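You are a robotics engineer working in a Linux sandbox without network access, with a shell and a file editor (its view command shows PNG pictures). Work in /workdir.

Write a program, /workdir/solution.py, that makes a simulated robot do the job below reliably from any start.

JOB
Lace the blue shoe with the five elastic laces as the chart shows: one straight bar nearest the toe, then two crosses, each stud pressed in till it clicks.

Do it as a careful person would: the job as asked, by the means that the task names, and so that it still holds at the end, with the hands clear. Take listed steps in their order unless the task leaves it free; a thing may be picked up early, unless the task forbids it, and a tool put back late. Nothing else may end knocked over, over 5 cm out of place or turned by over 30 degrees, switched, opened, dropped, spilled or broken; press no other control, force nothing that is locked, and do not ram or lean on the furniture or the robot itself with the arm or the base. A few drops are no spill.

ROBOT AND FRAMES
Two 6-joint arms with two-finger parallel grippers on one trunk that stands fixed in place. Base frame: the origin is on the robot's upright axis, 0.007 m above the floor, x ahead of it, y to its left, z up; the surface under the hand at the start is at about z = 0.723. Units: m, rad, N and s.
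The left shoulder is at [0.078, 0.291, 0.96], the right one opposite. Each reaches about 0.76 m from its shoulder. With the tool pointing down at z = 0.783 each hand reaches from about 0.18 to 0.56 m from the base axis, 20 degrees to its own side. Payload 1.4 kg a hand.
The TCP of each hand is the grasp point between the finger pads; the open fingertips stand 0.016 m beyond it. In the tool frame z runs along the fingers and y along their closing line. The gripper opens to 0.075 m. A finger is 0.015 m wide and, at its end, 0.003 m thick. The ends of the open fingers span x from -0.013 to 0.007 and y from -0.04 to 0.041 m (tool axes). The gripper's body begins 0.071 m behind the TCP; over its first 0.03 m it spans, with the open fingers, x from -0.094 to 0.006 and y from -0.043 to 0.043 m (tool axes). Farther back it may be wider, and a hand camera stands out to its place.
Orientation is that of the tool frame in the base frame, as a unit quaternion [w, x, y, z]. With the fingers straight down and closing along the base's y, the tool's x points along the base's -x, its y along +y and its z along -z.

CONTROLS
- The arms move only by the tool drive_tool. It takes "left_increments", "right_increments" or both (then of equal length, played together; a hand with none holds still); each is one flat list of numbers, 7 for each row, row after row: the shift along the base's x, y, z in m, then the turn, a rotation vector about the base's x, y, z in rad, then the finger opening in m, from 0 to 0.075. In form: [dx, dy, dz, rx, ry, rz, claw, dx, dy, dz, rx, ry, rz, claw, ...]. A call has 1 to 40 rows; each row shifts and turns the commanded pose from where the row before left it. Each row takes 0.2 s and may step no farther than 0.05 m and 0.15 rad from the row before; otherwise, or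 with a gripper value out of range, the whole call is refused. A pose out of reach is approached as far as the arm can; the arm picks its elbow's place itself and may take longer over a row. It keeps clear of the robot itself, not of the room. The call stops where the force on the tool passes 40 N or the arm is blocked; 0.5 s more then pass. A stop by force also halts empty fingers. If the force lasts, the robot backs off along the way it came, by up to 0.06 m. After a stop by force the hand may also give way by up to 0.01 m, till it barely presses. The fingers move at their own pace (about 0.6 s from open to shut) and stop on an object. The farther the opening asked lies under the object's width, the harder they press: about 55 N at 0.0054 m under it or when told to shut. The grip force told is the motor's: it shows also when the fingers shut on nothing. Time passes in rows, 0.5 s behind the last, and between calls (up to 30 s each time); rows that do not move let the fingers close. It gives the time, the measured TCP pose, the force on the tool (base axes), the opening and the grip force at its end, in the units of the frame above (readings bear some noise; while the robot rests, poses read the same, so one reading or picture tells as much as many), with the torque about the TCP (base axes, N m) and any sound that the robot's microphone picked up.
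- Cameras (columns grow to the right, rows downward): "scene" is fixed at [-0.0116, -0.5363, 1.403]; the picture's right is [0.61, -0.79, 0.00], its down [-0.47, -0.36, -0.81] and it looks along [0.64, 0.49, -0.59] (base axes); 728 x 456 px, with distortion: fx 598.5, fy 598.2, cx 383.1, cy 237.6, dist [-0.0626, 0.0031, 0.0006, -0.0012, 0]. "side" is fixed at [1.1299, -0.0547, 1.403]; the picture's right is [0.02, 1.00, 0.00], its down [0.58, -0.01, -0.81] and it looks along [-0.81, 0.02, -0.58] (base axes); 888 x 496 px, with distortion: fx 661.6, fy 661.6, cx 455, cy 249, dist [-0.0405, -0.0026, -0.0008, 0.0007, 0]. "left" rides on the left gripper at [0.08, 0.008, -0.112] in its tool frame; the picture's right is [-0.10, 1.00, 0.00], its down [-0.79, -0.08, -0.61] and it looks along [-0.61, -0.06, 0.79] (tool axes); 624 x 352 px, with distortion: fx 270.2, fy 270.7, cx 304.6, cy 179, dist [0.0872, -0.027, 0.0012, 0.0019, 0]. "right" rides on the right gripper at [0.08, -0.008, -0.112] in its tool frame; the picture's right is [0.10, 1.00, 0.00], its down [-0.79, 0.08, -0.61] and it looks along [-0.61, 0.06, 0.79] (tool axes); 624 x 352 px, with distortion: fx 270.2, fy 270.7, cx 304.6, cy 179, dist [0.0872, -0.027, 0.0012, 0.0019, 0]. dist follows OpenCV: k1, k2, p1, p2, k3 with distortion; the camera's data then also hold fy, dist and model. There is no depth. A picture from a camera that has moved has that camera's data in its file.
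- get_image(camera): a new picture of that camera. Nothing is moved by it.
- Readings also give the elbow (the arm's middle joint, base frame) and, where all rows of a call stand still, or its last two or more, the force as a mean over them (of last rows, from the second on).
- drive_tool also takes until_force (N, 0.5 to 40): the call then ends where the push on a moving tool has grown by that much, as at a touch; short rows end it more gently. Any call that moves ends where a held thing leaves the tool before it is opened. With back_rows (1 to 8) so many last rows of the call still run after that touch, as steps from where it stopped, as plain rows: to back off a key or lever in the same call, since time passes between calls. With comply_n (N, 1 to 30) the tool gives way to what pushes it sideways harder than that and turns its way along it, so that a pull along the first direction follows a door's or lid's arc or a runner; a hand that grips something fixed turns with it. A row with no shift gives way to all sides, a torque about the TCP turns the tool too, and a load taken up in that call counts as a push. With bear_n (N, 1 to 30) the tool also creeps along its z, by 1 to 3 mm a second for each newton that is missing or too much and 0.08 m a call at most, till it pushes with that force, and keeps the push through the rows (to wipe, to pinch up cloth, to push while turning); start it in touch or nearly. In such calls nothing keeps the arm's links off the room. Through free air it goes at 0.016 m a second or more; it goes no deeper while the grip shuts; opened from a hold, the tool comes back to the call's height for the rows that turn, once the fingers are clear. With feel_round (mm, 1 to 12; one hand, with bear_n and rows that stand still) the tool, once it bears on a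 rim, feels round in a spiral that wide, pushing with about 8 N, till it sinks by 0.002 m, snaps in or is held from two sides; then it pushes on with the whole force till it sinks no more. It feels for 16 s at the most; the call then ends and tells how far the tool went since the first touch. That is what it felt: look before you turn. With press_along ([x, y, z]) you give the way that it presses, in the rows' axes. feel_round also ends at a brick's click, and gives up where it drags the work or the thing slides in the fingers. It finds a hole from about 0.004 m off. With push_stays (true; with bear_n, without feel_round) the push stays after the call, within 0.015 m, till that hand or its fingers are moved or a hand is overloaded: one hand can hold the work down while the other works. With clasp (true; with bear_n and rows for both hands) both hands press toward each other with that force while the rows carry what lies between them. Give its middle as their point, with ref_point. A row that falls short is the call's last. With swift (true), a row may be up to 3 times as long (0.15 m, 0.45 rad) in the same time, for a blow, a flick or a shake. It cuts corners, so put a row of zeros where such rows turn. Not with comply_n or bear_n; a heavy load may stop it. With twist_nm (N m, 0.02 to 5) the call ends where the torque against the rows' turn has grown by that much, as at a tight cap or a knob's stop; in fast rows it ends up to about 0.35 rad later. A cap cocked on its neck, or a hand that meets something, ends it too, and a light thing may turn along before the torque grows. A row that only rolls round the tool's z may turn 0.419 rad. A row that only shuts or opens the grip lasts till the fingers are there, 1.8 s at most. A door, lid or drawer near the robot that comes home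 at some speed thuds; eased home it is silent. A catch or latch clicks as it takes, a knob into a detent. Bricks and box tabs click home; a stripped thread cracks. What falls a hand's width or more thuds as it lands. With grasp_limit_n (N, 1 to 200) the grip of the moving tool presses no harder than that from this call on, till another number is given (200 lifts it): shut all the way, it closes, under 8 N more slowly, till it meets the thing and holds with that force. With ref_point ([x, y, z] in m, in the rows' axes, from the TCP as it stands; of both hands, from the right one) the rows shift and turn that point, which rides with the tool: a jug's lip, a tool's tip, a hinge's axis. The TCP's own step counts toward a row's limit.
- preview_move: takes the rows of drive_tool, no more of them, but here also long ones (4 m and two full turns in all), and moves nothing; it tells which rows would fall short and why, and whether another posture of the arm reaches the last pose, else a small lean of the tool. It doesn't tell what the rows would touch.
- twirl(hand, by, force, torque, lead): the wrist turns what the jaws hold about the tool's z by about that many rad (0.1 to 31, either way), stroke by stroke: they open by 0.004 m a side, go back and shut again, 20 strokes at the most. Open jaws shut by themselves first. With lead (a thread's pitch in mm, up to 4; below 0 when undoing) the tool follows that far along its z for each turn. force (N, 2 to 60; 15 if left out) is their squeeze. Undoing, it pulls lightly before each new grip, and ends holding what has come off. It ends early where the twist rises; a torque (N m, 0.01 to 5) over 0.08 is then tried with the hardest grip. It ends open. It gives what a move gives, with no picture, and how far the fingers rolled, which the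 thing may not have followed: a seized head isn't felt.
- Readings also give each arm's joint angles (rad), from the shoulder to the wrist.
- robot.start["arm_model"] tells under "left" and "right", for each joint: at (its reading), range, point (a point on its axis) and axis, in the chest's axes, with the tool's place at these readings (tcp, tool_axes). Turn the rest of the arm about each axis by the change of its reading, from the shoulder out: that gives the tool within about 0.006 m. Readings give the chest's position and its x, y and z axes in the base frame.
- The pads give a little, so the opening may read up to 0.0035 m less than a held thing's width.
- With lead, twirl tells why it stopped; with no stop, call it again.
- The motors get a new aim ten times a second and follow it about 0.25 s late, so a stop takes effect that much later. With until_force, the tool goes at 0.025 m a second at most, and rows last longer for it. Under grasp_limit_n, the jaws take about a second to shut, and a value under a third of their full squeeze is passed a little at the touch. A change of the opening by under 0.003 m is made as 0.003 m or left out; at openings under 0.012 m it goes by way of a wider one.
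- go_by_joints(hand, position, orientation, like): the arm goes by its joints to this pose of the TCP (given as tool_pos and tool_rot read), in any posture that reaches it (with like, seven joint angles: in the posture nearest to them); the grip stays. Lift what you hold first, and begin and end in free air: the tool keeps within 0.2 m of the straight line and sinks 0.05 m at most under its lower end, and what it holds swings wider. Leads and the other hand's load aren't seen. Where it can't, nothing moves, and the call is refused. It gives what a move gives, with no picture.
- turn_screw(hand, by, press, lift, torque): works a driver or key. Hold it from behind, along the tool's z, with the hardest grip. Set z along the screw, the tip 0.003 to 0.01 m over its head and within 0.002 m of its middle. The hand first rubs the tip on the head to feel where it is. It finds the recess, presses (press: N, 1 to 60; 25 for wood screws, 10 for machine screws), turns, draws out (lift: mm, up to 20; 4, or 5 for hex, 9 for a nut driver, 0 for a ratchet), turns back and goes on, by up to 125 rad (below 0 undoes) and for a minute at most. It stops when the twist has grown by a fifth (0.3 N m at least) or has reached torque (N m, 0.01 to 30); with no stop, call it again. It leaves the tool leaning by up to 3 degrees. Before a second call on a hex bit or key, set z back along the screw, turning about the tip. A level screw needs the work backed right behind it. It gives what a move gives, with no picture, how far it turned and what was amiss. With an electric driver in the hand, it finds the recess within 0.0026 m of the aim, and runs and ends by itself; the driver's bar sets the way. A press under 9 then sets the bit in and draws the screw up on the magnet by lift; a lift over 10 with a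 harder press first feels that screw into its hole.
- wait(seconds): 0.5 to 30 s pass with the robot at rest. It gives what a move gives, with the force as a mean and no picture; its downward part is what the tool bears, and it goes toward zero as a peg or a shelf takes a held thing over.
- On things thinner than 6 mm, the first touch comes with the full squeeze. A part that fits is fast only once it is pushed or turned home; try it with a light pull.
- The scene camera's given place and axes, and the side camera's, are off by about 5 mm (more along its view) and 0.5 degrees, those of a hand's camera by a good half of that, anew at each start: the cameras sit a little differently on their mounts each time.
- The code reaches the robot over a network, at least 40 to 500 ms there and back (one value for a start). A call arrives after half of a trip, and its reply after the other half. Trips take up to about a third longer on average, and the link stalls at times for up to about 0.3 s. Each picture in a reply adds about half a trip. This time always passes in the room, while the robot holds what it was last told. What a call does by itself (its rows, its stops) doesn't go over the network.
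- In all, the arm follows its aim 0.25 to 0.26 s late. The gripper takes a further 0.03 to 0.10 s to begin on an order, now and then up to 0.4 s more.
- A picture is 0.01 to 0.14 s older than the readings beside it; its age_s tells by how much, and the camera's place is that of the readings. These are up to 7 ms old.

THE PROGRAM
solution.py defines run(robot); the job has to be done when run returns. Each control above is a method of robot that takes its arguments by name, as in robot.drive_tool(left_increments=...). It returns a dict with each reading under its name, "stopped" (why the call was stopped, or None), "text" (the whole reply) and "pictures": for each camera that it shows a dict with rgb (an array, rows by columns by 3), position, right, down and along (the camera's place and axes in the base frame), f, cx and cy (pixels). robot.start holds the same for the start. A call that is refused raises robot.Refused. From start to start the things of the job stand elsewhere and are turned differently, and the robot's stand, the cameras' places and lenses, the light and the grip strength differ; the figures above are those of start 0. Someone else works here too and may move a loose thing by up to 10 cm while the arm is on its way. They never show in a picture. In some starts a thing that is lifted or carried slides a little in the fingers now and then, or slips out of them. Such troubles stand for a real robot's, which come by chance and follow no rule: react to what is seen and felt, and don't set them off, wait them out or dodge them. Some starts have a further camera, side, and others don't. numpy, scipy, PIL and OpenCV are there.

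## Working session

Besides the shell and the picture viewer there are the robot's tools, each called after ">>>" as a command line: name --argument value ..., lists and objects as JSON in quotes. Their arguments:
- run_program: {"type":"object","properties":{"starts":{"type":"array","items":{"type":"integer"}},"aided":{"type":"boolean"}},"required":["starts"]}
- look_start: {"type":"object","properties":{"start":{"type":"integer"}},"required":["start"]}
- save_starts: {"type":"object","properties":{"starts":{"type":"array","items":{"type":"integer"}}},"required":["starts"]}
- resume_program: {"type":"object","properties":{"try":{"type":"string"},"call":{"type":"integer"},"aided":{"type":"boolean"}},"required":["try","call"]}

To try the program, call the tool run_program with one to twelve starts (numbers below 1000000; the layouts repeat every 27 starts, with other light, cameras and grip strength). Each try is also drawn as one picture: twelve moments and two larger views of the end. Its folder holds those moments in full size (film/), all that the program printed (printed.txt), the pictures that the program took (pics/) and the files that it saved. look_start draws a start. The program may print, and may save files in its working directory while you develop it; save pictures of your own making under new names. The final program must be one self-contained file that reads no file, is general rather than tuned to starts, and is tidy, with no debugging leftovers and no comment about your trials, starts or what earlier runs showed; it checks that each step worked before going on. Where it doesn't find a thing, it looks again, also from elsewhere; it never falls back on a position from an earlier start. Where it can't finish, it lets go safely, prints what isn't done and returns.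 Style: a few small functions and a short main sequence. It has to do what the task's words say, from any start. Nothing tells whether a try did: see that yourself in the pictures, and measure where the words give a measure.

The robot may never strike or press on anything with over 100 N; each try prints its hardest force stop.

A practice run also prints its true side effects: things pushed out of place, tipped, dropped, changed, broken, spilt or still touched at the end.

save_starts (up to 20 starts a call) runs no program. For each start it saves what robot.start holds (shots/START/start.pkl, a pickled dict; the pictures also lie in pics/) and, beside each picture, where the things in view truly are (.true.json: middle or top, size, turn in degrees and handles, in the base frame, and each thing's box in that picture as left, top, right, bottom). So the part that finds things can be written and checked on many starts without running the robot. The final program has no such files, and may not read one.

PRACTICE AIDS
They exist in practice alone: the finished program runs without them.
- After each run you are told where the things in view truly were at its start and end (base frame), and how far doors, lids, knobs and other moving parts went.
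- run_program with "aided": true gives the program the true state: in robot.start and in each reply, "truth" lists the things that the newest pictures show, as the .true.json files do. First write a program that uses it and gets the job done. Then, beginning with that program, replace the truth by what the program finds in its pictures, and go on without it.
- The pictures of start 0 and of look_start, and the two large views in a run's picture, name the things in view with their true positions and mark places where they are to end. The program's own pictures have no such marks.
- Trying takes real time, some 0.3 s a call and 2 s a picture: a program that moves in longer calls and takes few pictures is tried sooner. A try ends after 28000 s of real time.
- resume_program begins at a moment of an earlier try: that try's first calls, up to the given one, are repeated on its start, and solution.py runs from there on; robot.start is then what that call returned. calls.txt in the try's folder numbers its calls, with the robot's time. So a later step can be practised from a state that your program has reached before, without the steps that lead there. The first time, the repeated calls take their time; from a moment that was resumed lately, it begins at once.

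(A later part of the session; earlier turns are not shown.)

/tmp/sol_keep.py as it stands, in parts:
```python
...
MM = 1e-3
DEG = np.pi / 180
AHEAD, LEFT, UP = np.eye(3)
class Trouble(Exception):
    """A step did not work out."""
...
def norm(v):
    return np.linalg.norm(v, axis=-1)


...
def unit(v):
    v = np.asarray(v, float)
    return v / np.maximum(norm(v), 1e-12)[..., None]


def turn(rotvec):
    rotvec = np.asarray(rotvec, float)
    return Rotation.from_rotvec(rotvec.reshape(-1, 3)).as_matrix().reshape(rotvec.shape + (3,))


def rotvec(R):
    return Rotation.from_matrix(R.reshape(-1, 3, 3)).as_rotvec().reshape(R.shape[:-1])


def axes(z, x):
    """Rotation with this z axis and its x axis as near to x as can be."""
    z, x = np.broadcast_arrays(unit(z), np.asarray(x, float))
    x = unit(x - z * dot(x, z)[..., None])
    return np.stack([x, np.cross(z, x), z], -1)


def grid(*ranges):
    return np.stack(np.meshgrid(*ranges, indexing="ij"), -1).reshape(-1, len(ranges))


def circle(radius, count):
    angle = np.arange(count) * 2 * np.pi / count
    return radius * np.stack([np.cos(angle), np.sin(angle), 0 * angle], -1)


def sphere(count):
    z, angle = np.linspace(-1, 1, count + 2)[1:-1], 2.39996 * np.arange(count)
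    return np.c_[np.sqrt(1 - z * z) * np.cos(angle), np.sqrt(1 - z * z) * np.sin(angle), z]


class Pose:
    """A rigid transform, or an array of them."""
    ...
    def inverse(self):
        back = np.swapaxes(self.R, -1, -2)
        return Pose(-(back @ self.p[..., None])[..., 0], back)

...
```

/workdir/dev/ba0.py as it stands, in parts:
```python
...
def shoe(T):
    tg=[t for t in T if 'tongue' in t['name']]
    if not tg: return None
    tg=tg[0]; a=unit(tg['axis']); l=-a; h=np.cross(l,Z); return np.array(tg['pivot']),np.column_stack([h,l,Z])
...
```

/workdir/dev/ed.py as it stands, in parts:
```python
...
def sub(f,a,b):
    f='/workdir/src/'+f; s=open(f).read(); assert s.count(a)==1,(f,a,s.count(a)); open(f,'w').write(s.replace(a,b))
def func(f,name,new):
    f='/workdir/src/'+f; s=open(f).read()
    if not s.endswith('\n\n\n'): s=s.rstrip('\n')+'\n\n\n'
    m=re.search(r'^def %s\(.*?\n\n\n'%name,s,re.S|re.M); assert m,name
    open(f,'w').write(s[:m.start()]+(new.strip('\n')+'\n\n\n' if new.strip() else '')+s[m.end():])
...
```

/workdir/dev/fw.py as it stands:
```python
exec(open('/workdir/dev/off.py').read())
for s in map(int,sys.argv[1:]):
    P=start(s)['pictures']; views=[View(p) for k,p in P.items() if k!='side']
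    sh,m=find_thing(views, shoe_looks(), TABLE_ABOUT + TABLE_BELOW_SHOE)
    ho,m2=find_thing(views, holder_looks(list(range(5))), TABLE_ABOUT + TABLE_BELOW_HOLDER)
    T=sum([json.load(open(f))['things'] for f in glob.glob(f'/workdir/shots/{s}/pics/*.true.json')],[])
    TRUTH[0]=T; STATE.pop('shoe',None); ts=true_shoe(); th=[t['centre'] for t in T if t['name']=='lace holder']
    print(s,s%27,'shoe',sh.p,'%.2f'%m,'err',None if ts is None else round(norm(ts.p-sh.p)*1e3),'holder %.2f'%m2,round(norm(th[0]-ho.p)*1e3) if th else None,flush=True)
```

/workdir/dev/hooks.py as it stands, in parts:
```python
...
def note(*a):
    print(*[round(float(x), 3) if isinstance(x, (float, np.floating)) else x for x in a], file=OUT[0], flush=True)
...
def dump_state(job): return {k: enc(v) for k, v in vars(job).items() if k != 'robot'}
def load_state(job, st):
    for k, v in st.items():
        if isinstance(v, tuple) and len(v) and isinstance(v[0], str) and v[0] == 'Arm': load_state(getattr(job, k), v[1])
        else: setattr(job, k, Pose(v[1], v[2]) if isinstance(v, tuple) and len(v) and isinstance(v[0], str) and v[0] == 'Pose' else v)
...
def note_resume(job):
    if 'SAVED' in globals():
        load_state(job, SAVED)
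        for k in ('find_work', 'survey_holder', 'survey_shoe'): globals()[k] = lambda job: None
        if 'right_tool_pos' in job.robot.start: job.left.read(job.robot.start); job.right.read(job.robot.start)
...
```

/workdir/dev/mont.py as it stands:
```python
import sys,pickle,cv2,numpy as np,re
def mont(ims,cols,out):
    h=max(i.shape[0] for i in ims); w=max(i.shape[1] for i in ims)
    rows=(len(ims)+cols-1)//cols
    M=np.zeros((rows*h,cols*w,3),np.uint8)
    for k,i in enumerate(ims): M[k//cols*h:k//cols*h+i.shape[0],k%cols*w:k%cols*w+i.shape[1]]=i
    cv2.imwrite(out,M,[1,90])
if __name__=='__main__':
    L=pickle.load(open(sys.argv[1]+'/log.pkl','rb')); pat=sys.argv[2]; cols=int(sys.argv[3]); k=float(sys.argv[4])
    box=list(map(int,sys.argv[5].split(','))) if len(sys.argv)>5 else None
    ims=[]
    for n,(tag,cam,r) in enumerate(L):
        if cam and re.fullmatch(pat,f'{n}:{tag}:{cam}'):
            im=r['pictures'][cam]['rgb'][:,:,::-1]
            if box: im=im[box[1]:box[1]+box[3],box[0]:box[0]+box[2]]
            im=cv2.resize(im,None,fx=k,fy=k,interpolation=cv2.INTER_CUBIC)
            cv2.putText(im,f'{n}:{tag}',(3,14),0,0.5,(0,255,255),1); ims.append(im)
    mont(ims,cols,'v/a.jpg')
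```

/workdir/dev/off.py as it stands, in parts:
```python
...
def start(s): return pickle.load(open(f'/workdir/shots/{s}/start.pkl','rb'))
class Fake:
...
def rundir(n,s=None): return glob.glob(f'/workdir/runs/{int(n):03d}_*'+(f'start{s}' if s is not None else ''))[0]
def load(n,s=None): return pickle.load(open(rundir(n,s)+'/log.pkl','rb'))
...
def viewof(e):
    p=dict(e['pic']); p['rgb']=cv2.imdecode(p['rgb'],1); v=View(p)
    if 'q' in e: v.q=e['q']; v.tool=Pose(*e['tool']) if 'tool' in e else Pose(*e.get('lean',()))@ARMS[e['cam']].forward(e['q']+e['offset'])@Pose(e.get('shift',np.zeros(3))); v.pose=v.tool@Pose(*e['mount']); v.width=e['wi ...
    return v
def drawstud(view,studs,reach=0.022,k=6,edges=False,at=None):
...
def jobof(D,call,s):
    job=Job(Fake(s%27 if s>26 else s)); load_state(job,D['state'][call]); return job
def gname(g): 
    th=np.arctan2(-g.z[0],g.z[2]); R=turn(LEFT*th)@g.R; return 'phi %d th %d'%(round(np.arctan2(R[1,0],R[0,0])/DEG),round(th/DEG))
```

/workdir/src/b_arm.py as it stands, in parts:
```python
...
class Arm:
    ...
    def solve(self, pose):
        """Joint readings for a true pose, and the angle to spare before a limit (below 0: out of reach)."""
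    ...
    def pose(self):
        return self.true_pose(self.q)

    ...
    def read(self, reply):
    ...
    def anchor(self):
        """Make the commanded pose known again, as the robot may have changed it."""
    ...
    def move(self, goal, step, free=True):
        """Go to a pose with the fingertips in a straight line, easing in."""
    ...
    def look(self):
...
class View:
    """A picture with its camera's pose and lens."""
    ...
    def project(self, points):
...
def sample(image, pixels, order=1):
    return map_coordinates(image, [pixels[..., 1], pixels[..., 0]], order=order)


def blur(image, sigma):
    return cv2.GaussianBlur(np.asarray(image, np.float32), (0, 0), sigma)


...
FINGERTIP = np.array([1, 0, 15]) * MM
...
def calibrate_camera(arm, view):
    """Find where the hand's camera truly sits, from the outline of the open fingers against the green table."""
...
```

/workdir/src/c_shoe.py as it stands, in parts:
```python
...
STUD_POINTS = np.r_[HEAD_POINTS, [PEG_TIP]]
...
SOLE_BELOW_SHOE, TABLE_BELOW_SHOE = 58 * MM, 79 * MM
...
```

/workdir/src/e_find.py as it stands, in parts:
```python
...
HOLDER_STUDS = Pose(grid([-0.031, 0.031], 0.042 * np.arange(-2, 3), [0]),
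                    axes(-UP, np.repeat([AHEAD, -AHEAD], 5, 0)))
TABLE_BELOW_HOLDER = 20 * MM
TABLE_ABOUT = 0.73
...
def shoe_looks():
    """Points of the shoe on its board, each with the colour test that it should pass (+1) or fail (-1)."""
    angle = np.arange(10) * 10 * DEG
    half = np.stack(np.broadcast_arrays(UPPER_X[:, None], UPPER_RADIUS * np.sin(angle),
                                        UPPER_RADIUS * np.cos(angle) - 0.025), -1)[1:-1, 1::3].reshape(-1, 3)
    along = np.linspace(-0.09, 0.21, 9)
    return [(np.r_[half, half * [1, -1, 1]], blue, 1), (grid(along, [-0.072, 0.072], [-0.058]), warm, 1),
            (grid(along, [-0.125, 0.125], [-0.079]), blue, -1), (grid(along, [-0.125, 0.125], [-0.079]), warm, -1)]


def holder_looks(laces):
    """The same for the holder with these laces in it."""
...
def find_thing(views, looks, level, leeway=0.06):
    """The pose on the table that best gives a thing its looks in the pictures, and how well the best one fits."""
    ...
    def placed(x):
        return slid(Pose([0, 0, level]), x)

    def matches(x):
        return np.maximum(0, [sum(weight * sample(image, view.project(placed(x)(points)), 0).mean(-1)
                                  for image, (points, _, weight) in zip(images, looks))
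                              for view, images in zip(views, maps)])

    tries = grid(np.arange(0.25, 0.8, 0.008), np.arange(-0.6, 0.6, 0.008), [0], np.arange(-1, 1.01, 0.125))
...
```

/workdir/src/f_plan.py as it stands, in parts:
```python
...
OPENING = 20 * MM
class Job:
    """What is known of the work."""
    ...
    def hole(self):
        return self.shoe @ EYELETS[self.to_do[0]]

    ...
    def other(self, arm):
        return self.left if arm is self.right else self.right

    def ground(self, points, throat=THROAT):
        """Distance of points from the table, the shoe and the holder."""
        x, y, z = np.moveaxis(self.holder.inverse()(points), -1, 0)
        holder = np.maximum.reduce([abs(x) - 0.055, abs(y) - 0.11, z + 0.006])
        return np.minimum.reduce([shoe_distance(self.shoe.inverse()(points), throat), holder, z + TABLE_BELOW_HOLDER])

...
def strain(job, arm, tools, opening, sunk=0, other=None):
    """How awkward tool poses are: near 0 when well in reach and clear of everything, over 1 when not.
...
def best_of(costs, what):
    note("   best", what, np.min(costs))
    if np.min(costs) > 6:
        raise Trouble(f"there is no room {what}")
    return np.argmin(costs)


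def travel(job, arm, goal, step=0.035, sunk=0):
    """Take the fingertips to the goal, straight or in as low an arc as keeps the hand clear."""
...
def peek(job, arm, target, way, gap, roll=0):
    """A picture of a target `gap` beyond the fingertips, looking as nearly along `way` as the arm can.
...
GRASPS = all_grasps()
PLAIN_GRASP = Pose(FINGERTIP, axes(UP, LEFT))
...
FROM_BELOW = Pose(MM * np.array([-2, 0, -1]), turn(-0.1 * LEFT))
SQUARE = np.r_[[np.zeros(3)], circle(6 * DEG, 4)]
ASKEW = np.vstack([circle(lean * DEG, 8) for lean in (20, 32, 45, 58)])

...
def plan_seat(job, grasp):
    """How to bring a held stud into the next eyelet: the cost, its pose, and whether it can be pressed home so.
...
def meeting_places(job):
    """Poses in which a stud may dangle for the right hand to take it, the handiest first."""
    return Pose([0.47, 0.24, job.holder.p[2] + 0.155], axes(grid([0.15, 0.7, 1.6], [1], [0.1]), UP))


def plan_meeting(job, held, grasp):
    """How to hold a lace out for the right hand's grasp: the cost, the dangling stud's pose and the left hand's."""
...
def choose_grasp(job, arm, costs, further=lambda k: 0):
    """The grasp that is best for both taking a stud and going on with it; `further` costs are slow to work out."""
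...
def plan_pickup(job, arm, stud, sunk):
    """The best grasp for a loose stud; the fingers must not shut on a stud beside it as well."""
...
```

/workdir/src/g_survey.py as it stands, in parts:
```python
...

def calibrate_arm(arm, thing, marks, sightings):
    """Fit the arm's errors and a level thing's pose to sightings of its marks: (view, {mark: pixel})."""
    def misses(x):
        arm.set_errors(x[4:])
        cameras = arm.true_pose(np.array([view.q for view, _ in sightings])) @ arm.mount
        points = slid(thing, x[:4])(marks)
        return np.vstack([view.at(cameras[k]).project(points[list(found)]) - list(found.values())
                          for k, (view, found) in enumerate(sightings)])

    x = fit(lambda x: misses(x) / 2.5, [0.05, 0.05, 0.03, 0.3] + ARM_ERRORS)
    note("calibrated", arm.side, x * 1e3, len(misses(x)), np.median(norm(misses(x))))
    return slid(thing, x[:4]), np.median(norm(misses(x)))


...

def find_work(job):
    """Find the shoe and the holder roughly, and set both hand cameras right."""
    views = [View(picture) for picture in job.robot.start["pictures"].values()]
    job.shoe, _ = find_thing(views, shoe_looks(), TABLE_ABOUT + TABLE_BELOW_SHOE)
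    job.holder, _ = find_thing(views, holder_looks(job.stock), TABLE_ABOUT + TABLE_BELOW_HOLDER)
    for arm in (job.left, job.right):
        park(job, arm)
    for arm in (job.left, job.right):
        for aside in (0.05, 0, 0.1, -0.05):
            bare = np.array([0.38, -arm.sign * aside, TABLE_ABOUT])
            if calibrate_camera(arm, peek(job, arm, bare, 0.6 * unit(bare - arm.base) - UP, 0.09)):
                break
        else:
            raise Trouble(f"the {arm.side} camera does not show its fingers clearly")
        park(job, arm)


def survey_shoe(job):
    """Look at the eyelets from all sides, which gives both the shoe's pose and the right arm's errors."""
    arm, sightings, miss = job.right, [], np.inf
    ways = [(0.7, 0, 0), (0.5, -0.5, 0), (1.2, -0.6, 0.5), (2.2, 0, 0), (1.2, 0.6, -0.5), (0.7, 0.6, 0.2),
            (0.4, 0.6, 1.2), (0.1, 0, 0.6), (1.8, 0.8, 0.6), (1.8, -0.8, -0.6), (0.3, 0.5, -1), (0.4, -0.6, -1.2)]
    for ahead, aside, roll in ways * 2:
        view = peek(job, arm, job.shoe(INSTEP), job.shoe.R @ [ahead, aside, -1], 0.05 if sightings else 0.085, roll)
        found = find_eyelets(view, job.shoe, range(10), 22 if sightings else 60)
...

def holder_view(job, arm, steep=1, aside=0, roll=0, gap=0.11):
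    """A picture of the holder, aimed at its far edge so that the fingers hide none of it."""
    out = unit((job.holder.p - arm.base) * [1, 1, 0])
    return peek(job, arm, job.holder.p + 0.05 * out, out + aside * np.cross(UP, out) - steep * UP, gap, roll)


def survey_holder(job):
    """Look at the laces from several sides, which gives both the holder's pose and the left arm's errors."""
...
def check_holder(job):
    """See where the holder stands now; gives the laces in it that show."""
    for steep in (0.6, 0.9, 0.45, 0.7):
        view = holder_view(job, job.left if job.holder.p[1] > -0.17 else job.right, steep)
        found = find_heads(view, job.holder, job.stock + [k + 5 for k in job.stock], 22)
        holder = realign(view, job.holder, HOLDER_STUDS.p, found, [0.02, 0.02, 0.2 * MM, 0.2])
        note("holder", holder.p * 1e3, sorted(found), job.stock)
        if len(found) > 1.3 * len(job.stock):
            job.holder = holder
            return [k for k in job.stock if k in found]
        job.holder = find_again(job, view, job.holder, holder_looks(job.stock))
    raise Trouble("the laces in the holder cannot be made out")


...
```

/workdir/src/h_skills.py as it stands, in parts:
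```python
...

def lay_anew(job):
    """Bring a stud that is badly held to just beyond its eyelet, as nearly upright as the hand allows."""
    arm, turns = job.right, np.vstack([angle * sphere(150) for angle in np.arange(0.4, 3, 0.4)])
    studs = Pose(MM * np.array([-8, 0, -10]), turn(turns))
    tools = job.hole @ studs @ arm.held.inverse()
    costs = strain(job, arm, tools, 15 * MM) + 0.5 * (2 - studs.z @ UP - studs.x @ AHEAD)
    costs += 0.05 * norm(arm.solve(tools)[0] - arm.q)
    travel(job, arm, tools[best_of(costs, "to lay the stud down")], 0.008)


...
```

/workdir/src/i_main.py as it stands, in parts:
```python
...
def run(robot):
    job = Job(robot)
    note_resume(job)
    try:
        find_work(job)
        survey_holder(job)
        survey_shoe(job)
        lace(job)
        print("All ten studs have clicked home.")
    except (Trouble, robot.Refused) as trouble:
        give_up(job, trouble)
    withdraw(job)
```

```bash
cd /workdir && cat > /tmp/e.py <<'E'
exec(open('/workdir/dev/ed.py').read())
func('h_skills.py','lay_anew','''def lay_anew(job):
    """Bring a stud that is badly held to just beyond its eyelet, as nearly upright as the hand allows."""
    arm, turns = job.right, np.vstack([angle * sphere(400) for angle in np.arange(0.2, 3, 0.15)])
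    studs = Pose(MM * np.array([-6, 0, -12]), turn(turns))
    tools = job.hole @ studs @ arm.held.inverse()
    costs = strain(job, arm, tools, 15 * MM) + 2 * (1 - studs.z @ UP) + 0.5 * (1 - studs.x @ AHEAD)
    costs += 0.05 * norm(arm.solve(tools)[0] - arm.q)
    travel(job, arm, tools[best_of(costs, "to lay the stud down")], 0.008)
''')
func('g_survey.py','park','''def parked(arm, yaw):
    out = turn(UP * yaw) @ AHEAD
    return Pose(arm.base + 0.29 * out - 0.02 * UP, axes(0.45 * out - UP, -out))


def park(job, arm):
    travel(job, arm, parked(arm, 0.15 if arm is job.right else 0.35))
    arm.anchor()
''')
func('g_survey.py','find_work','''def find_work(job):
    """Find the shoe and the holder roughly, looking round with both hands till they are plain to see."""
    views = [View(picture) for picture in job.robot.start["pictures"].values()]
    for yaws in [(-0.4, -0.1), (-0.1, 0.3), (-0.7, -0.5)]:
        for arm, yaw in zip((job.left, job.right), yaws):
            arm.move(parked(arm, yaw), 0.03)
            views.append(arm.look())
        job.shoe, shoe_match = find_thing(views, shoe_looks(), TABLE_ABOUT + TABLE_BELOW_SHOE)
        job.holder, holder_match = find_thing(views, holder_looks(job.stock), TABLE_ABOUT + TABLE_BELOW_HOLDER)
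        note("work", job.shoe.p, shoe_match, job.holder.p, holder_match)
        if min(shoe_match, holder_match) > 0.7:
            return
    raise Trouble("the shoe or the holder is nowhere to be seen")


def survey_fingers(job, arm):
    """Hold the open fingers over the bare table, to set the hand's camera right."""
    park(job, job.other(arm))
    for aside in (0.05, 0, 0.1, -0.05):
        bare = np.array([0.38, -arm.sign * aside, TABLE_ABOUT])
        if calibrate_camera(arm, peek(job, arm, bare, 0.6 * unit(bare - arm.base) - UP, 0.09)):
            return
    raise Trouble(f"the {arm.side} camera does not show its fingers clearly")
''')
sub('i_main.py','''        survey_holder(job)
        survey_shoe(job)
''','''        survey_fingers(job, job.left)
        survey_holder(job)
        survey_fingers(job, job.right)
        survey_shoe(job)
''')
sub('g_survey.py','''sightings)
    park(job, arm)
''','''sightings)
''')
func('g_survey.py','holder_view','''def holder_view(job, arm, steep=1, aside=0, roll=0, gap=0.11):
    """A picture of the holder, aimed beyond its farthest stud so that the fingers hide none."""
    out = unit((job.holder.p - arm.base) * [1, 1, 0])
    beyond = np.max(HOLDER_STUDS.p[5:][job.stock] @ job.holder.R.T @ out, initial=0.025) + 0.025
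    return peek(job, arm, job.holder.p + beyond * out, out + aside * np.cross(UP, out) - steep * UP, gap, roll)
''')
sub('g_survey.py','''    for steep in (0.6, 0.9, 0.45, 0.7):
        view = holder_view(job, job.left if job.holder.p[1] > -0.17 else job.right, steep)''','''    for steep, aside in [(0.6, 0), (0.9, 0.3), (0.45, -0.3), (0.7, 0)]:
        view = holder_view(job, job.left if job.holder.p[1] > -0.17 else job.right, steep, aside)''')
sub('e_find.py','''    def matches(x):
        return np.maximum(0, [sum(weight * sample(image, view.project(placed(x)(points)), 0).mean(-1)
                                  for image, (points, _, weight) in zip(images, looks))
                              for view, images in zip(views, maps)])
''','''    def matches(x):
        shares = np.array([[weight * sample(image, view.project(placed(x)(points)), 0).mean(-1)
                            for image, (points, _, weight) in zip(images, looks)] for view, images in zip(views, maps)])
        return np.maximum(2 * np.sqrt(shares[:, 0] * shares[:, 1]) + shares[:, 2:].sum(1), 0)
''')
sub('e_find.py','''    """Points of the shoe on its board, each with the colour test that it should pass (+1) or fail (-1)."""''','''    """Points of the shoe and its board with a colour test for each: two sets that must pass, and sets that must not."""''')
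E
python /tmp/e.py; sed -i "s/('find_work', 'survey_holder', 'survey_shoe'): globals()\[k\] = lambda job: None/('find_work', 'survey_fingers', 'survey_holder', 'survey_shoe'): globals()[k] = lambda *a: None/" dev/hooks.py
cat > /tmp/a.py <<'E'
exec(open('/workdir/dev/off.py').read())
OUT[0]=open('/dev/null','w')
A={'old':ASKEW,'new':np.vstack([circle(lean * DEG, 16) for lean in (20, 32, 45, 58, 70)])}
for r,s,c in [(47,50,547),(47,52,557),(47,63,496),(47,50,655)]:
    D=load(r,s); job=jobof(D,c,s); arm=job.right; arm.width=0.02; arm.claw=OPENING; job.left.width=0.03
    b=open(rundir(r,s)+'/out.txt').read().split(f'==== STATE {c} ')[1]
    L=re.search(r'^loose \[(.*?)\] \[(.*?)\] \[(.*?)\] (\S+)',b,re.M); p,z,x=[np.array(v.split(),float) for v in L.groups()[:3]]
    stud=job.shoe@Pose(p*MM,axes(z,x)); sunk=np.clip(-job.ground(stud(STUD_POINTS)).min(), -2 * MM, 3 * MM)
    for k in A:
        ASKEW=A[k]; t=time.time(); g=plan_pickup(job,arm,stud,sunk); c_,st,h=plan_seat(job,g)
        print(s,c,k,'%.0fs'%(time.time()-t),gname(g),'seat %.2f'%c_,rotvec(job.hole.R.T@st.R)/DEG)
E
(OMP_NUM_THREADS=1 python dev/fw.py 64 114 108 116 > /tmp/fw2.txt &  OMP_NUM_THREADS=1 python /tmp/a.py; wait); cat /tmp/fw2.txt
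```

```text
50 547 old 0s phi 120 th -110 seat 24356339.40 [58.47 15.67 54.6 ]
50 547 new 0s phi 120 th -110 seat 4.71 [70.45 18.88 52.08]
52 557 old 0s phi 105 th -110 seat 6.14 [30.27 52.42 54.6 ]
52 557 new 1s phi 105 th -110 seat 3.93 [48.02 36.85 54.6 ]
63 496 old 1s phi 120 th -90 seat 3.55 [ 54.89 -22.73  41.01]
63 496 new 1s phi 120 th -90 seat 3.37 [46.63 -6.14 56.77]
50 655 old 2s phi 105 th -55 seat 3.26 [31.26 -8.38 29.21]
50 655 new 3s phi 105 th -55 seat 3.26 [31.26 -8.38 29.21]
64 10 shoe [ 0.47 -0.32  0.81] 0.74 err 8 holder 1.39 None
114 6 shoe [ 0.51 -0.32  0.79] 1.04 err None holder 1.47 16
108 0 shoe [ 0.45 -0.3   0.83] 1.11 err 16 holder 1.47 None
116 8 shoe [ 0.49 -0.33  0.79] 1.15 err 16 holder 1.59 None
```

```bash
cd /workdir && sed -i 's/circle(lean \* DEG, 8) for lean in (20, 32, 45, 58)/circle(lean * DEG, 16) for lean in (20, 32, 45, 58)/' src/f_plan.py && cat > dev/tr.sh <<'E'
#!/bin/bash
# tr.sh RUN START [k-th trouble] [lines before] [lines after]
f=$(ls /workdir/runs/$(printf %03d $1)_start$2/out.txt); n=$(grep -n '!!!!' $f | sed -n "${3:-1}p" | cut -d: -f1)
sed -n "$((n-${4:-20})),$((n+${5:-0}))p" $f | grep -v 'best for the\|best to look\|^spot\|^find_stud' | sed 's/  */ /g; s/\[ /[/g; s/ \]/]/g' | cut -c1-${W:-170}
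E
chmod +x dev/tr.sh; dev/tr.sh 47 57 1 62 75
```

```text
refind [0.5 0.25 0.03] 0.825
 [506] l t=1361.3 lag [-9 32 -23 16 -9 -10] F [-11.2, 10.4, 2.3] w 0.02 0.1 
settle [-0.42 0.89 -0.57] [-0.85 -2.15 0.56 2.79 0.5 -4.13]
refind [0.25 0.25 0.03] 0.609
 [508] l t=1363.8 lag [-11 23 -3 1 -16 9] F [-11.5, 10.5, 2.8] w 0.02 0.1 
settle [-0.32 -1.39 0.17] [1.42 8.02 -20.22 16.53 -0.83 4.01]
 [509] l t=1365.7 lag [-10 -33 34 -31 -9 -15] F [7.3, -7.1, -1.3] w 0.02 0.0 
settle [-0.84 -0.32 0.64] [-0.16 7.71 -17.84 11.23 0.15 3.39]
 [510] l t=1367.6 lag [-6 -39 30 -15 -8 -18] F [10.9, -11.1, -2.0] w 0.02 0.1 
settle [-1.86 -1.21 1.63] [0.49 6.91 -9.48 -8.13 -0.01 3.44]
 [511] l t=1369.4 lag [-5 -33 14 24 -8 -14] F [7.9, -7.1, -2.9] w 0.02 0.1 
settle [-0.72 -0.03 -0.02] [0.09 -3.85 9.45 -12.28 0.06 -3.57]
 [512] l t=1371.5 lag [-5 -18 9 12 -8 -8] F [9.9, -10.1, -0.6] w 0.01 56.2 
held [1.99 0. 15.16] [0.77 -0. 0.64] -0.047 moved -0.2
 ERR true-believed [-0.92 -0.22 1.37] tilt 0 vs 0
 [514] l t=1374.9 lag [-5 -47 -16 16 -7 -8] F [-0.8, 1.6, -3.6] w 0.01 55.4 
 [515] l t=1377.6 lag [-9 -45 -13 16 -14 -6] F [2.8, -2.7, -4.0] w 0.01 55.8 
 [516] l t=1380.5 lag [11 -45 23 -16 16 13] F [9.3, -9.2, -0.8] w 0.01 56.3 
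==== STATE 516 seated [5, 0, 7, 1, 6, 2, 9, 3]
 best to take hold of the stud 0.242
meeting 53.988 [0.85 0.53 0.05]
 [517] l t=1388.4 lag [-13 -29 15 -20 -22 -14] F [5.2, -5.7, -2.1] w 0.01 56.3 
 [518] l t=1392.9 lag [9 27 18 -19 5 11] F [0.7, 0.4, 5.1] w 0.01 56.1 
 [519] l t=1394.3 lag [10 22 17 -18 7 11] F [1.0, -0.2, 3.3] w 0.015 0.6 
 [521] l t=1398.3 lag [1 -31 17 17 -4 3] F [3.8, -3.7, -3.6] w 0.015 0.5 
==== STATE 521 seated [5, 0, 7, 1, 6, 2, 9, 3]
 [522] r t=1400.8 lag [-3 14 14 -18 11 2] F [1.4, 0.0, 4.1] w 0.075 0.1 
 [524] l t=1406.1 lag [-9 -23 -20 14 -13 -12] F [-1.9, -0.7, -4.0] w 0.015 0.9 
 [526] r t=1409.0 lag [10 -23 -20 14 -16 -13] F [-0.1, -0.9, -4.1] w 0.075 0.1 
 [528] l t=1413.2 lag [-10 26 -28 17 11 11] F [-7.0, 4.2, -1.0] w 0.015 1.1 
 [530] l t=1418.8 lag [-11 33 -30 19 -17 15] F [-11.1, 5.8, 1.0] w 0.075 0.1 
 [532] l t=1424.5 lag [11 -32 9 -8 21 16] F [7.2, -6.6, -1.0] w 0.075 0.0 
 [534] l t=1430.4 lag [10 -33 12 -15 -14 -17] F [5.7, -5.8, -2.2] w 0.075 0.1 
 [536] l t=1436.0 lag [-12 33 -36 26 -21 -17] F [-8.9, 1.8, 1.8] w 0.075 0.2 
 [538] l t=1442.2 lag [10 29 -29 22 15 16] F [-11.5, 6.5, 1.0] w 0.075 0.1 
 [540] l t=1446.9 lag [10 29 -23 16 23 13] F [-7.5, 10.4, 1.1] w 0.075 0.0 
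 [542] l t=1453.3 lag [-10 -30 12 -15 -15 -11] F [4.9, -6.1, -2.5] w 0.075 0.1 
 [544] l t=1458.5 lag [-10 24 -24 20 -20 -15] F [-6.7, 2.9, 1.3] w 0.075 0.0 
!!!! TROUBLE the loose stud cannot be made out find_loose<take_astray<advance<lace
 [547] l t=1462.7 lag [-10 24 -24 20 -20 -15] F [-7.6, 1.6, 0.6] w 0.075 0.1 
 [549] l t=1466.7 lag [-11 -32 14 17 -22 -11] F [6.6, -3.9, -3.3] w 0.075 0.1 
 [550] l t=1473.0 lag [-12 -18 14 -13 11 13] F [4.8, 1.4, 2.8] w 0.075 0.0 
 [553] r t=1476.5 lag [-1 2 -2 1 -1 2] F [0.2, -0.1, 0.2] w 0.075 0.0 
 [555] r t=1480.5 lag [6 -15 -26 18 2 -2] F [-0.5, 0.9, -4.8] w 0.075 0.0 
 [556] r t=1482.8 lag [7 19 15 -16 10 -4] F [0.4, -0.8, 2.9] w 0.075 0.0 
==== STATE 557 seated [5, 0, 7, 1, 6, 2, 9, 3]
 [558] r t=1486.5 lag [-8 -20 1 14 -12 2] F [3.1, 1.8, -0.5] w 0.075 0.1 
 [560] l t=1492.6 lag [11 19 -22 -18 11 -13] F [-4.0, 4.9, -0.4] w 0.015 0.1 
 [562] l t=1497.7 lag [-8 26 -19 15 13 13] F [-7.2, 5.8, 0.7] w 0.075 0.1 
 [564] l t=1503.0 lag [12 -36 18 10 18 12] F [6.6, -5.5, -2.2] w 0.075 0.1 
 [566] l t=1509.0 lag [9 -26 15 -19 -11 -13] F [4.5, -4.6, -2.3] w 0.075 0.0 
 [568] l t=1514.6 lag [-12 21 -20 16 -23 -14] F [-7.7, 1.4, 1.6] w 0.075 0.0 
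refind [0.18 -0.18 -0.02] 0.854
refind [-0. -0.27 -0.03] 0.913
refind [-0.27 0.27 0.04] 0.953
refind [1.35 1.44 0.1] 0.84
loose [-132.37 430.99 -70.47] [0.05 -0. -1.] [0.76 -0.65 0.04] 0.892
 ERR true-believed [0.22 -3.17 -5.22] tilt 180 vs 3
 best to take hold of the stud 0.371
grasp [1.04 0. 15.53] [0.64 0. 0.77] [-0.77 0. 0.64] reach 0.063 0.0 [-0. -0. -1.]
 [570] l t=1549.6 lag [10 -28 17 -21 12 12] F [4.3, -1.3, -2.9] w 0.02 0.0 
 [571] l t=1552.1 lag [10 17 -16 -22 11 13] F [-3.6, 3.4, 2.9] w 0.02 0.1 
settle [0.92 0.54 1.1] [0.33 5.89 -4.78 3.08 3.62 -0.53]
refind [1. 0.5 0.06] 0.81
 [573] l t=1554.8 lag [11 18 -14 -28 7 15] F [-4.2, 3.1, 3.3] w 0.02 0.1 
settle [0.76 0.57 0.43] [-1.31 2.82 -4.92 7.69 0.39 -2.33]
refind [2. 0.25 0.02] 0.781
 [575] l t=1557.2 lag [6 22 -15 -25 -15 13] F [-4.3, 2.0, 4.1] w 0.02 0.1 
settle [-1.52 -0.15 -0.19] [-1.38 -2.06 -2.14 1.6 -6.68 0.33]
 [576] l t=1559.1 lag [11 20 15 -20 19 7] F [1.6, -0.5, 3.3] w 0.02 0.0 
settle [-0.42 -0.44 0.22] [-0.83 0.88 0.6 -3.93 -5.48 0.41]
 [577] l t=1561.1 lag [6 11 8 -3 9 7] F [0.6, -0.8, 1.5] w 0.0 42.8 stopped in row 6 (left hand): the held thing left the tool; the commanded pose is now the measured one
!!!! TROUBLE the left arm was stopped drive<grip<close_on<take_loose<take_astray<advance<lace
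 [580] l t=1564.8 lag [-5 -3 -1 2 -4 -2] F [0.2, -0.5, -0.4] w 0.006 0.1 
 [582] l t=1568.8 lag [-9 -25 11 24 -14 -15] F [3.7, -3.5, -4.0] w 0.006 0.0 
 [583] l t=1573.9 lag [-8 13 -28 19 18 13] F [-4.0, -2.8, -3.2] w 0.006 0.0 
 [586] r t=1577.4 lag [4 1 -1 -2 2 2] F [-0.6, 0.3, -0.2] w 0.075 0.0 
 [588] r t=1581.4 lag [-1 -23 -24 21 -3 -3] F [0.5, 0.7, -3.9] w 0.075 0.0 
 [589] r t=1583.8 lag [9 20 15 -18 14 -2] F [-0.3, -2.0, 3.0] w 0.075 0.0 
==== STATE 590 seated [5, 0, 7, 1, 6, 2, 9, 3]
 [591] r t=1587.6 lag [-6 -3 -20 13 0 -10] F [-4.8, 0.6, -3.7] w 0.075 0.1 
 [593] l t=1593.4 lag [11 19 -24 -17 12 10] F [-4.8, 4.2, -0.7] w 0.015 0.0 
```

```bash
cd /workdir && dev/tr.sh 47 57 1 72 -60; grep -h '^meeting' runs/047*/out.txt runs/046*/out.txt | awk '{print $2}' | sort -n | tail -12 | tr '\n' ' '; cat > /tmp/a.py <<'E'
exec(open('/workdir/dev/off.py').read())
D=load(47,57); job=jobof(D,516,57); left,right=job.left,job.right; left.width=0.01; right.width=0.075
print(gname(left.held),left.held.x,'plain',plan_meeting(job,left.held,PLAIN_GRASP)[0])
tools = meeting_places(job)[0] @ (GRASPS @ FROM_BELOW).inverse()
oddness = 2 - GRASPS.z[:, 2] - abs(GRASPS.x[:, 1])
grasp = choose_grasp(job, right, strain(job, right, tools, OPENING, other=Pose()) + oddness)
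print(gname(grasp),gname(PLAIN_GRASP),plan_meeting(job,left.held,grasp)[0])
ims=[]
for e in D['log']:
    if e['call'] in (507,513,563,567,572):
        v=viewof(e); S=[v.pose@Pose(p,R).inverse()@Pose(sp,sR) for p,R,sp,sR in e['draw'][-1:]]; ims.append(drawstud(v,S,0.03))
mont(ims,5,'v/a.jpg')
E
python /tmp/a.py
```

```text
holder [618.33 -64.45 757.7] [0, 5] [0]
 best at the holder 1.075
 [501] r t=1351.7 lag [10 -25 23 -23 -9 -14] F [5.0, 0.1, 2.8] w 0.075 0.0 
 best to take hold of the stud 0.525
grasp [1.35 0. 15.26] [0.77 0. 0.64] [-0.62 0.26 0.74] reach 0.51 -0.0 [0. 0. -1.]
 [503] l t=1356.2 lag [12 29 18 -23 16 15] F [0.9, -0.4, 1.8] w 0.02 0.1 
 [504] l t=1358.7 lag [-9 33 -25 17 -15 -14] F [-10.9, 9.5, 1.1] w 0.02 0.0 
settle [0.35 -0.21 -1.16] [0.22 -4.21 4.09 3.41 -2.27 0.16]
refind [0.5 0.25 0.03] 0.825
 [506] l t=1361.3 lag [-9 32 -23 16 -9 -10] F [-11.2, 10.4, 2.3] w 0.02 0.1 
settle [-0.42 0.89 -0.57] [-0.85 -2.15 0.56 2.79 0.5 -4.13]
4.092 4.814 5.182 5.19 5.243 5.319 6.06 6.385 6.523 6.972 53.988 66.044 phi 165 th -50 [-0.62  0.26  0.74] plain 1.8354512633018825
   best to take hold of the stud 0.242
phi -90 th -5 phi 90 th 0 53.987832811939896
```

View /workdir/v/a.jpg

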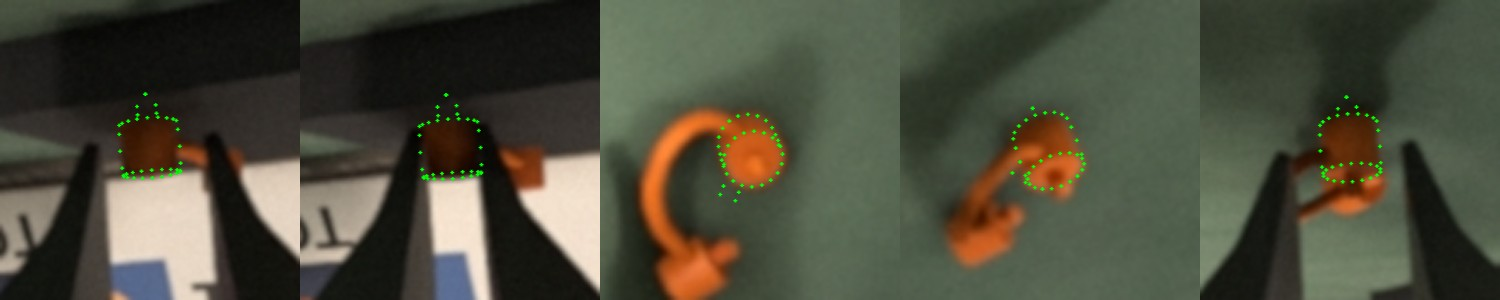

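```bash
cd /workdir && cat > /tmp/a.py <<'E'
exec(open('/workdir/dev/off.py').read())
OUT[0]=open('/dev/null','w')
J=[]
for s in [56,57,58,59,60,61,62,63,65,50,52]:
    D=load(47,s); T=open(rundir(47,s)+'/out.txt').read()
    row=[]
    for c,st in D['state'].items():
        if c!='shoe' and st['left'][1]['held'] is not None:
            job=jobof(D,c,s); job.left.width=0.01; job.right.width=0.075; J.append(job)
            m=re.search(r'meeting (\S+) \[ ?(\S+)',T.split(f'==== STATE {c} ')[1]); row.append('%s:%.1f/%s'%(gname(job.left.held).replace('phi ','').replace(' th',''),float(m[1]),m[2]))
    print(s,'  '.join(row))
pickle.dump([dump_state(j) for j in J],open('/tmp/J.pkl','wb'))
G=Pose(FINGERTIP, axes(UP, -LEFT))
for place in [(0.47,0.24,0.155),(0.42,0.2,0.155),(0.47,0.15,0.155),(0.52,0.2,0.155),(0.52,0.12,0.155),(0.42,0.12,0.155),(0.47,0.2,0.2),(0.47,0.2,0.12)]:
    out=[]
    for a in (0.15,0.4,0.7,1.1,1.6):
        meeting_places=lambda job: Pose(np.add(place,[0,0,job.holder.p[2]]), axes(grid([a], [1], [0.1]), UP))
        c=np.array([plan_meeting(j,j.left.held,G)[0] for j in J[::2]]); out.append('%.1f/%.1f/%.0f'%tuple(np.percentile(c.clip(0,99),[50,80,100])))
    print(place,out)
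E
python /tmp/a.py
```

```text
56 -180 -35:2.6/0.15  -180 -35:6.4/0.15  -180 -35:3.5/0.57  180 -35:2.7/0.15  -180 -35:6.5/0.15
57 -180 -35:3.0/0.57  180 -40:2.8/0.15  180 -40:4.8/0.57  165 -45:2.5/0.15  165 -50:54.0/0.85  -105 -90:7.0/0.57
58 -180 -35:3.2/0.57  -180 -35:2.7/0.15  180 -35:5.2/0.57  180 -40:3.3/0.57  -180 -45:3.5/0.57
59 -180 -35:2.6/0.15  -180 -35:2.5/0.15  180 -35:3.8/0.57  -180 -35:2.4/0.15
60 180 -35:2.3/0.15  -180 -35:2.0/0.15  180 -35:1.6/0.15  180 -35:1.8/0.15  180 -40:2.1/0.15
61 -180 -35:2.3/0.15  180 -35:2.1/0.15  -180 -40:1.7/0.15  165 -45:2.4/0.15  165 -50:2.1/0.15
62 -180 -35:3.2/0.15  -180 -35:3.2/0.15  -180 -35:6.1/0.57  -180 -35:3.4/0.15  -180 -35:3.1/0.57
63 -180 -35:5.2/0.15  180 -35:2.4/0.15  180 -35:3.9/0.57  180 -35:3.0/0.57  -180 -35:3.1/0.57
65 -180 -35:2.8/0.15  -180 -35:2.7/0.15  -180 -35:3.1/0.57  180 -35:2.8/0.15  -180 -35:2.8/0.15
50 -180 -35:3.9/0.15  -180 -35:4.1/0.15  -180 -35:66.0/0.85  -75 50:5.2/0.85  180 -35:3.5/0.57  -180 -40:3.6/0.57
52 -180 -35:1.9/0.15  180 -35:2.0/0.15  -180 -35:1.5/0.15  -180 -35:2.1/0.15  180 -40:1.8/0.15
(0.47, 0.24, 0.155) ['99.0/99.0/99', '99.0/99.0/99', '55.1/99.0/99', '4.7/5.9/11', '7.7/20.7/72']
(0.42, 0.2, 0.155) ['99.0/99.0/99', '99.0/99.0/99', '99.0/99.0/99', '99.0/99.0/99', '99.0/99.0/99']
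(0.47, 0.15, 0.155) ['99.0/99.0/99', '99.0/99.0/99', '99.0/99.0/99', '99.0/99.0/99', '99.0/99.0/99']
(0.52, 0.2, 0.155) ['99.0/99.0/99', '99.0/99.0/99', '99.0/99.0/99', '4.8/6.6/11', '6.0/6.8/15']
(0.52, 0.12, 0.155) ['99.0/99.0/99', '99.0/99.0/99', '99.0/99.0/99', '99.0/99.0/99', '99.0/99.0/99']
(0.42, 0.12, 0.155) ['99.0/99.0/99', '99.0/99.0/99', '99.0/99.0/99', '99.0/99.0/99', '99.0/99.0/99']
(0.47, 0.2, 0.2) ['99.0/99.0/99', '99.0/99.0/99', '99.0/99.0/99', '4.0/5.6/11', '5.9/7.0/15']
(0.47, 0.2, 0.12) ['99.0/99.0/99', '99.0/99.0/99', '99.0/99.0/99', '99.0/99.0/99', '59.3/99.0/99']
```

```bash
cd /workdir && cat > /tmp/m.py <<'E'
exec(open('/workdir/dev/off.py').read())
OUT[0]=open('/dev/null','w')
J=[]
for st in pickle.load(open('/tmp/J.pkl','rb')):
    job=Job(Fake(0)); load_state(job,st); job.left.width=0.01; job.right.width=0.075; J.append(job)
E
cat > /tmp/a.py <<'E'
exec(open('/tmp/m.py').read())
for job in J[:10]+J[20:25]:
    left,right=job.left,job.right
    tools = meeting_places(job)[0] @ (GRASPS @ FROM_BELOW).inverse()
    oddness = 2 - GRASPS.z[:, 2] - abs(GRASPS.x[:, 1])
    grasp = choose_grasp(job, right, strain(job, right, tools, OPENING, other=Pose()) + oddness)
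    c,d,g=plan_meeting(job,left.held,grasp); taking=d@(grasp @ FROM_BELOW).inverse()
    print(gname(grasp),'%.1f'%c,'L %.1f alone %.1f'%(strain(job,left,g[None],0.03,other=taking)[0],strain(job,left,g[None],0.03,other=Pose())[0]),left.solve(g)[0],'R',strain(job, job.right, taking + np.outer([0, -0.05], taking.z), OPENING, other=Pose()),right.solve(taking)[0])
E
python /tmp/a.py
```

```text
phi -75 th -15 2.6 L 1.4 alone 0.0 [-0.02  0.27  1.61  1.03  1.02 -1.66] R [0.12 0.86] [ 0.76  1.31  1.31 -1.32  0.64 -1.7 ]
phi -75 th -10 6.4 L 1.3 alone 0.0 [-0.02  0.27  1.6   1.03  1.02 -1.66] R [0.2  4.63] [ 0.78  1.3   1.36 -1.37  0.76 -1.7 ]
phi -105 th 10 3.5 L 1.4 alone 0.2 [ 0.14  0.12  1.79  0.85  1.36 -1.9 ] R [0.07 0.6 ] [ 1.06  1.16  1.49 -1.27  1.82 -1.31]
phi -75 th -15 2.7 L 1.4 alone 0.0 [-0.02  0.27  1.6   1.03  1.01 -1.67] R [0.12 0.85] [ 0.76  1.31  1.31 -1.32  0.64 -1.7 ]
phi -75 th -10 6.5 L 1.4 alone 0.0 [-0.02  0.27  1.61  1.02  1.01 -1.66] R [0.2  4.62] [ 0.78  1.3   1.36 -1.37  0.76 -1.7 ]
phi -105 th 5 3.0 L 0.9 alone 0.1 [ 0.12  0.27  1.53  1.09  1.36 -1.84] R [0.07 0.65] [ 1.04  1.1   1.53 -1.27  1.74 -1.33]
phi -75 th -10 2.9 L 1.3 alone 0.1 [-0.08  0.45  1.32  1.31  0.92 -1.66] R [0.12 1.13] [ 0.79  1.23  1.38 -1.33  0.79 -1.71]
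phi -105 th 0 4.8 L 0.9 alone 0.2 [ 0.08  0.31  1.48  1.15  1.26 -1.9 ] R [0.12 2.45] [ 1.01  1.11  1.55 -1.32  1.63 -1.33]
phi -105 th 10 2.5 L 0.7 alone 0.0 [-0.07  0.23  1.65  0.98  0.92 -1.69] R [0.11 1.22] [ 0.9   1.08  1.59 -1.31  1.23 -1.23]
phi -90 th -5 54.0 L 51.8 alone 4.1 [ 0.6   0.58  1.67  1.25  2.77 -1.98] R [0.04 0.23] [ 1.11  1.21  1.35 -1.2   2.04 -1.67]
phi -90 th 0 2.3 L 1.2 alone 0.1 [-0.02  0.48  1.26  1.34  1.04 -1.59] R [0.08 0.72] [ 0.82  1.23  1.4  -1.29  0.99 -1.48]
phi -90 th -5 2.0 L 1.1 alone 0.1 [-0.02  0.48  1.26  1.34  1.04 -1.59] R [0.08 0.61] [ 0.79  1.25  1.35 -1.28  0.88 -1.46]
phi -105 th 0 1.6 L 0.7 alone 0.2 [-0.02  0.48  1.25  1.36  1.05 -1.59] R [0.07 0.55] [ 0.81  1.19  1.43 -1.27  0.98 -1.22]
phi -105 th 0 1.8 L 0.9 alone 0.1 [-0.02  0.48  1.26  1.34  1.04 -1.6 ] R [0.07 0.55] [ 0.81  1.19  1.43 -1.27  0.98 -1.22]
phi -90 th -5 2.1 L 1.2 alone 0.2 [-0.06  0.5   1.26  1.36  0.95 -1.65] R [0.08 0.61] [ 0.79  1.25  1.35 -1.28  0.88 -1.46]
```

```bash
cd /workdir && cat > /tmp/a.py <<'E'
exec(open('/tmp/m.py').read())
job=J[20]; G=Pose(FINGERTIP, axes(UP, -LEFT)); print(gname(G),plan_meeting(job,job.left.held,G)[0],plan_meeting(job,job.left.held,PLAIN_GRASP)[0])
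left,right=job.left,job.right
tools = meeting_places(job)[0] @ (GRASPS @ FROM_BELOW).inverse()
oddness = 2 - GRASPS.z[:, 2] - abs(GRASPS.x[:, 1])
grasp = choose_grasp(job, right, strain(job, right, tools, OPENING, other=Pose()) + oddness); print(grasp.p,grasp.R,G.R)
for g in (G,grasp):
  for taking in (meeting_places(job)@(g @ FROM_BELOW).inverse())[:1]:
    print(taking.p,strain(job, job.right, taking + np.outer([0, -0.05], taking.z), OPENING, other=Pose()))
print([round(float(plan_meeting(j,j.left.held,G)[0]),1) for j in J[::2]])
E
python /tmp/a.py
```

```text
phi -90 th 0 2.3127187650241083 1.7143598697104947
[0.   0.   0.02] [[-0.  1.  0.]
 [-1. -0.  0.]
 [ 0.  0.  1.]] [[-0.  1.  0.]
 [-1.  0.  0.]
 [-0.  0.  1.]]
[0.47 0.23 0.91] [0.08 0.69]
[0.47 0.23 0.91] [0.08 0.72]
[21.6, 21.3, 22.3, 6.3, 6.9, 12.0, 6.9, 6.8, 5.2, 5.1, 2.3, 2.1, 2.3, 2.3, 2.5, 7.7, 8.1, 7.5, 8.7, 8.7, 7.4, 7.7, 7.1, 11.1, 5.3, 19.7, 2.1, 2.1]
```

```bash
cd /workdir && cat > /tmp/a.py <<'E'
exec(open('/tmp/m.py').read())
GS=[Pose(FINGERTIP+MM*UP, turn(-LEFT*th*DEG)@turn(UP*ph*DEG)) for ph,th in [(-90,0),(-75,-10),(-105,5)]]
JJ=[j for j in J if j.left.held.x[0]<-0.5][::4]+[J[9]]
res=[]
for P_ in grid([0.42,0.47,0.52],[0.18,0.23,0.28],[0.155,0.19,0.22],[0.15,0.35,0.6]):
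    meeting_places=lambda job: Pose(P_[:3]+[0,0,job.holder.p[2]], axes(np.array([[P_[3],1,0.1]]), UP))
    c=np.array([plan_meeting(j,j.left.held,GS[i%3])[0] for i,j in enumerate(JJ)]).clip(0,20); res.append((c.mean(),c.max(),c[-1],*P_))
for r in sorted(res)[:14]: print(np.array(r))
E
time python /tmp/a.py
```

```text
[1.91 2.88 1.51 0.52 0.28 0.15 0.35]
[1.96 3.2  1.46 0.47 0.28 0.19 0.15]
[1.98 3.35 1.66 0.47 0.28 0.15 0.15]
[2.05 3.06 1.46 0.52 0.28 0.19 0.35]
[2.06 2.92 1.66 0.47 0.28 0.19 0.35]
[2.13 3.45 1.47 0.47 0.28 0.22 0.15]
[2.16 3.16 1.58 0.47 0.28 0.22 0.35]
[2.17 3.53 1.31 0.52 0.23 0.19 0.15]
[2.19 3.66 1.31 0.52 0.23 0.22 0.15]
[2.22 3.33 2.11 0.52 0.28 0.15 0.6 ]
[2.23 3.21 1.35 0.52 0.23 0.22 0.35]
[2.24 4.03 1.42 0.52 0.28 0.22 0.15]
[2.24 6.32 1.28 0.52 0.28 0.19 0.15]
[2.25 3.81 1.84 0.47 0.28 0.15 0.35]
real	0m11.125s
user	0m10.804s
sys	0m0.482s
```

```bash
cd /workdir && cat > /tmp/a.py <<'E'
exec(open('/workdir/dev/off.py').read())
out=[]
for s in range(27):
    P=start(s)['pictures']; ys=np.arange(-0.1,0.8,0.01); r=[]
    for x in (0.3,0.42):
        ok=0
        for k in P:
            v=View(P[k]); R,G,B=np.moveaxis(blur(v.rgb,1),-1,0); m=((G>1.12*R)&(G>1.12*B)).astype(float)
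            ok=ok+sample(m,v.project(np.c_[0*ys+x,ys,0*ys+0.73]),0)
        ok=np.convolve(ok>0,np.ones(4),'same')>=4; r.append(round(float(ys[np.nonzero(ok)[0].max()])+0.01,2))
    out.append((s,*r))
print(out)
E
python /tmp/a.py
```

```text
[(0, 0.33, 0.33), (1, 0.35, 0.34), (2, 0.55, 0.51), (3, 0.32, 0.31), (4, 0.27, 0.29), (5, 0.38, 0.39), (6, 0.36, 0.36), (7, 0.24, 0.21), (8, 0.35, 0.38), (9, 0.31, 0.33), (10, 0.39, 0.4), (11, 0.4, 0.48), (12, 0.36, 0.34), (13, 0.37, 0.35), (14, 0.31, 0.29), (15, 0.33, 0.35), (16, 0.3, 0.28), (17, 0.34, 0.33), (18, 0.43, 0.49), (19, 0.32, 0.31), (20, 0.31, 0.29), (21, 0.37, 0.46), (22, 0.31, 0.3), (23, 0.34, 0.37), (24, 0.37, 0.39), (25, 0.38, 0.38), (26, 0.32, 0.32)]
```

```bash
cd /workdir && cat > /tmp/a.py <<'E'
exec(open('/tmp/m.py').read())
JJ=J[::3]+[J[10],J[48]]; GS=[]
for P_ in [(0.47,0.24,0.155),(0.5,0.24,0.18),(0.52,0.24,0.18),(0.5,0.24,0.2)]:
    meeting_places=lambda job: Pose(np.add(P_,[0,0,job.holder.p[2]]), axes(grid([0.15,0.7,1.6],[1],[0.1]), UP))
    r=[]
    for job in JJ:
        tools = meeting_places(job)[0] @ (GRASPS @ FROM_BELOW).inverse()
        oddness = 2 - GRASPS.z[:, 2] - abs(GRASPS.x[:, 1])
        grasp = choose_grasp(job, job.right, strain(job, job.right, tools, OPENING, other=Pose()) + oddness)
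        r.append(plan_meeting(job,job.left.held,grasp)[0])
    print(P_,np.array(r).round(1))
E
time python /tmp/a.py; cat > /tmp/b.py <<'E'
exec(open('/workdir/dev/off.py').read())
D=load(47,57); ims=[]
for e in D['log']:
    if e['call'] in (525,529,531,561): ims.append(cv2.resize(viewof(e).rgb.astype(np.uint8)[:,:,::-1],(374,211)))
mont(ims,4,'v/a.jpg')
E
python /tmp/b.py; awk '/STATE 521/,/STATE 557/' runs/047_start57/out.txt | grep -n spot
```

```text
(0.47, 0.24, 0.155) [ 2.6  2.7  2.9 54.   2.7  3.5  3.8  2.   2.1  1.7  3.2  3.4  2.4  3.1  3.1  3.9  5.3  1.9  2.1  7.   5.3]
(0.5, 0.24, 0.18) [3.9 2.2 2.8 2.  2.5 2.9 1.7 2.3 1.2 1.3 2.4 2.6 3.4 3.5 3.  2.7 4.9 2.4 2.5 7.6 4.9]
(0.52, 0.24, 0.18) [2.2 2.  2.4 1.4 2.6 2.5 1.4 2.3 1.2 1.2 2.3 2.4 2.8 3.1 1.9 2.3 4.7 2.3 2.4 7.2 4.7]
(0.5, 0.24, 0.2) [2.5 2.1 2.5 1.6 2.7 2.6 1.4 2.3 1.2 1.2 2.7 3.  2.9 3.3 2.  2.9 4.8 2.4 2.4 7.2 4.8]
12:spot [450.52  28.17 751.52] 0.476
real	1m17.499s
user	1m15.746s
sys	0m1.181s
```

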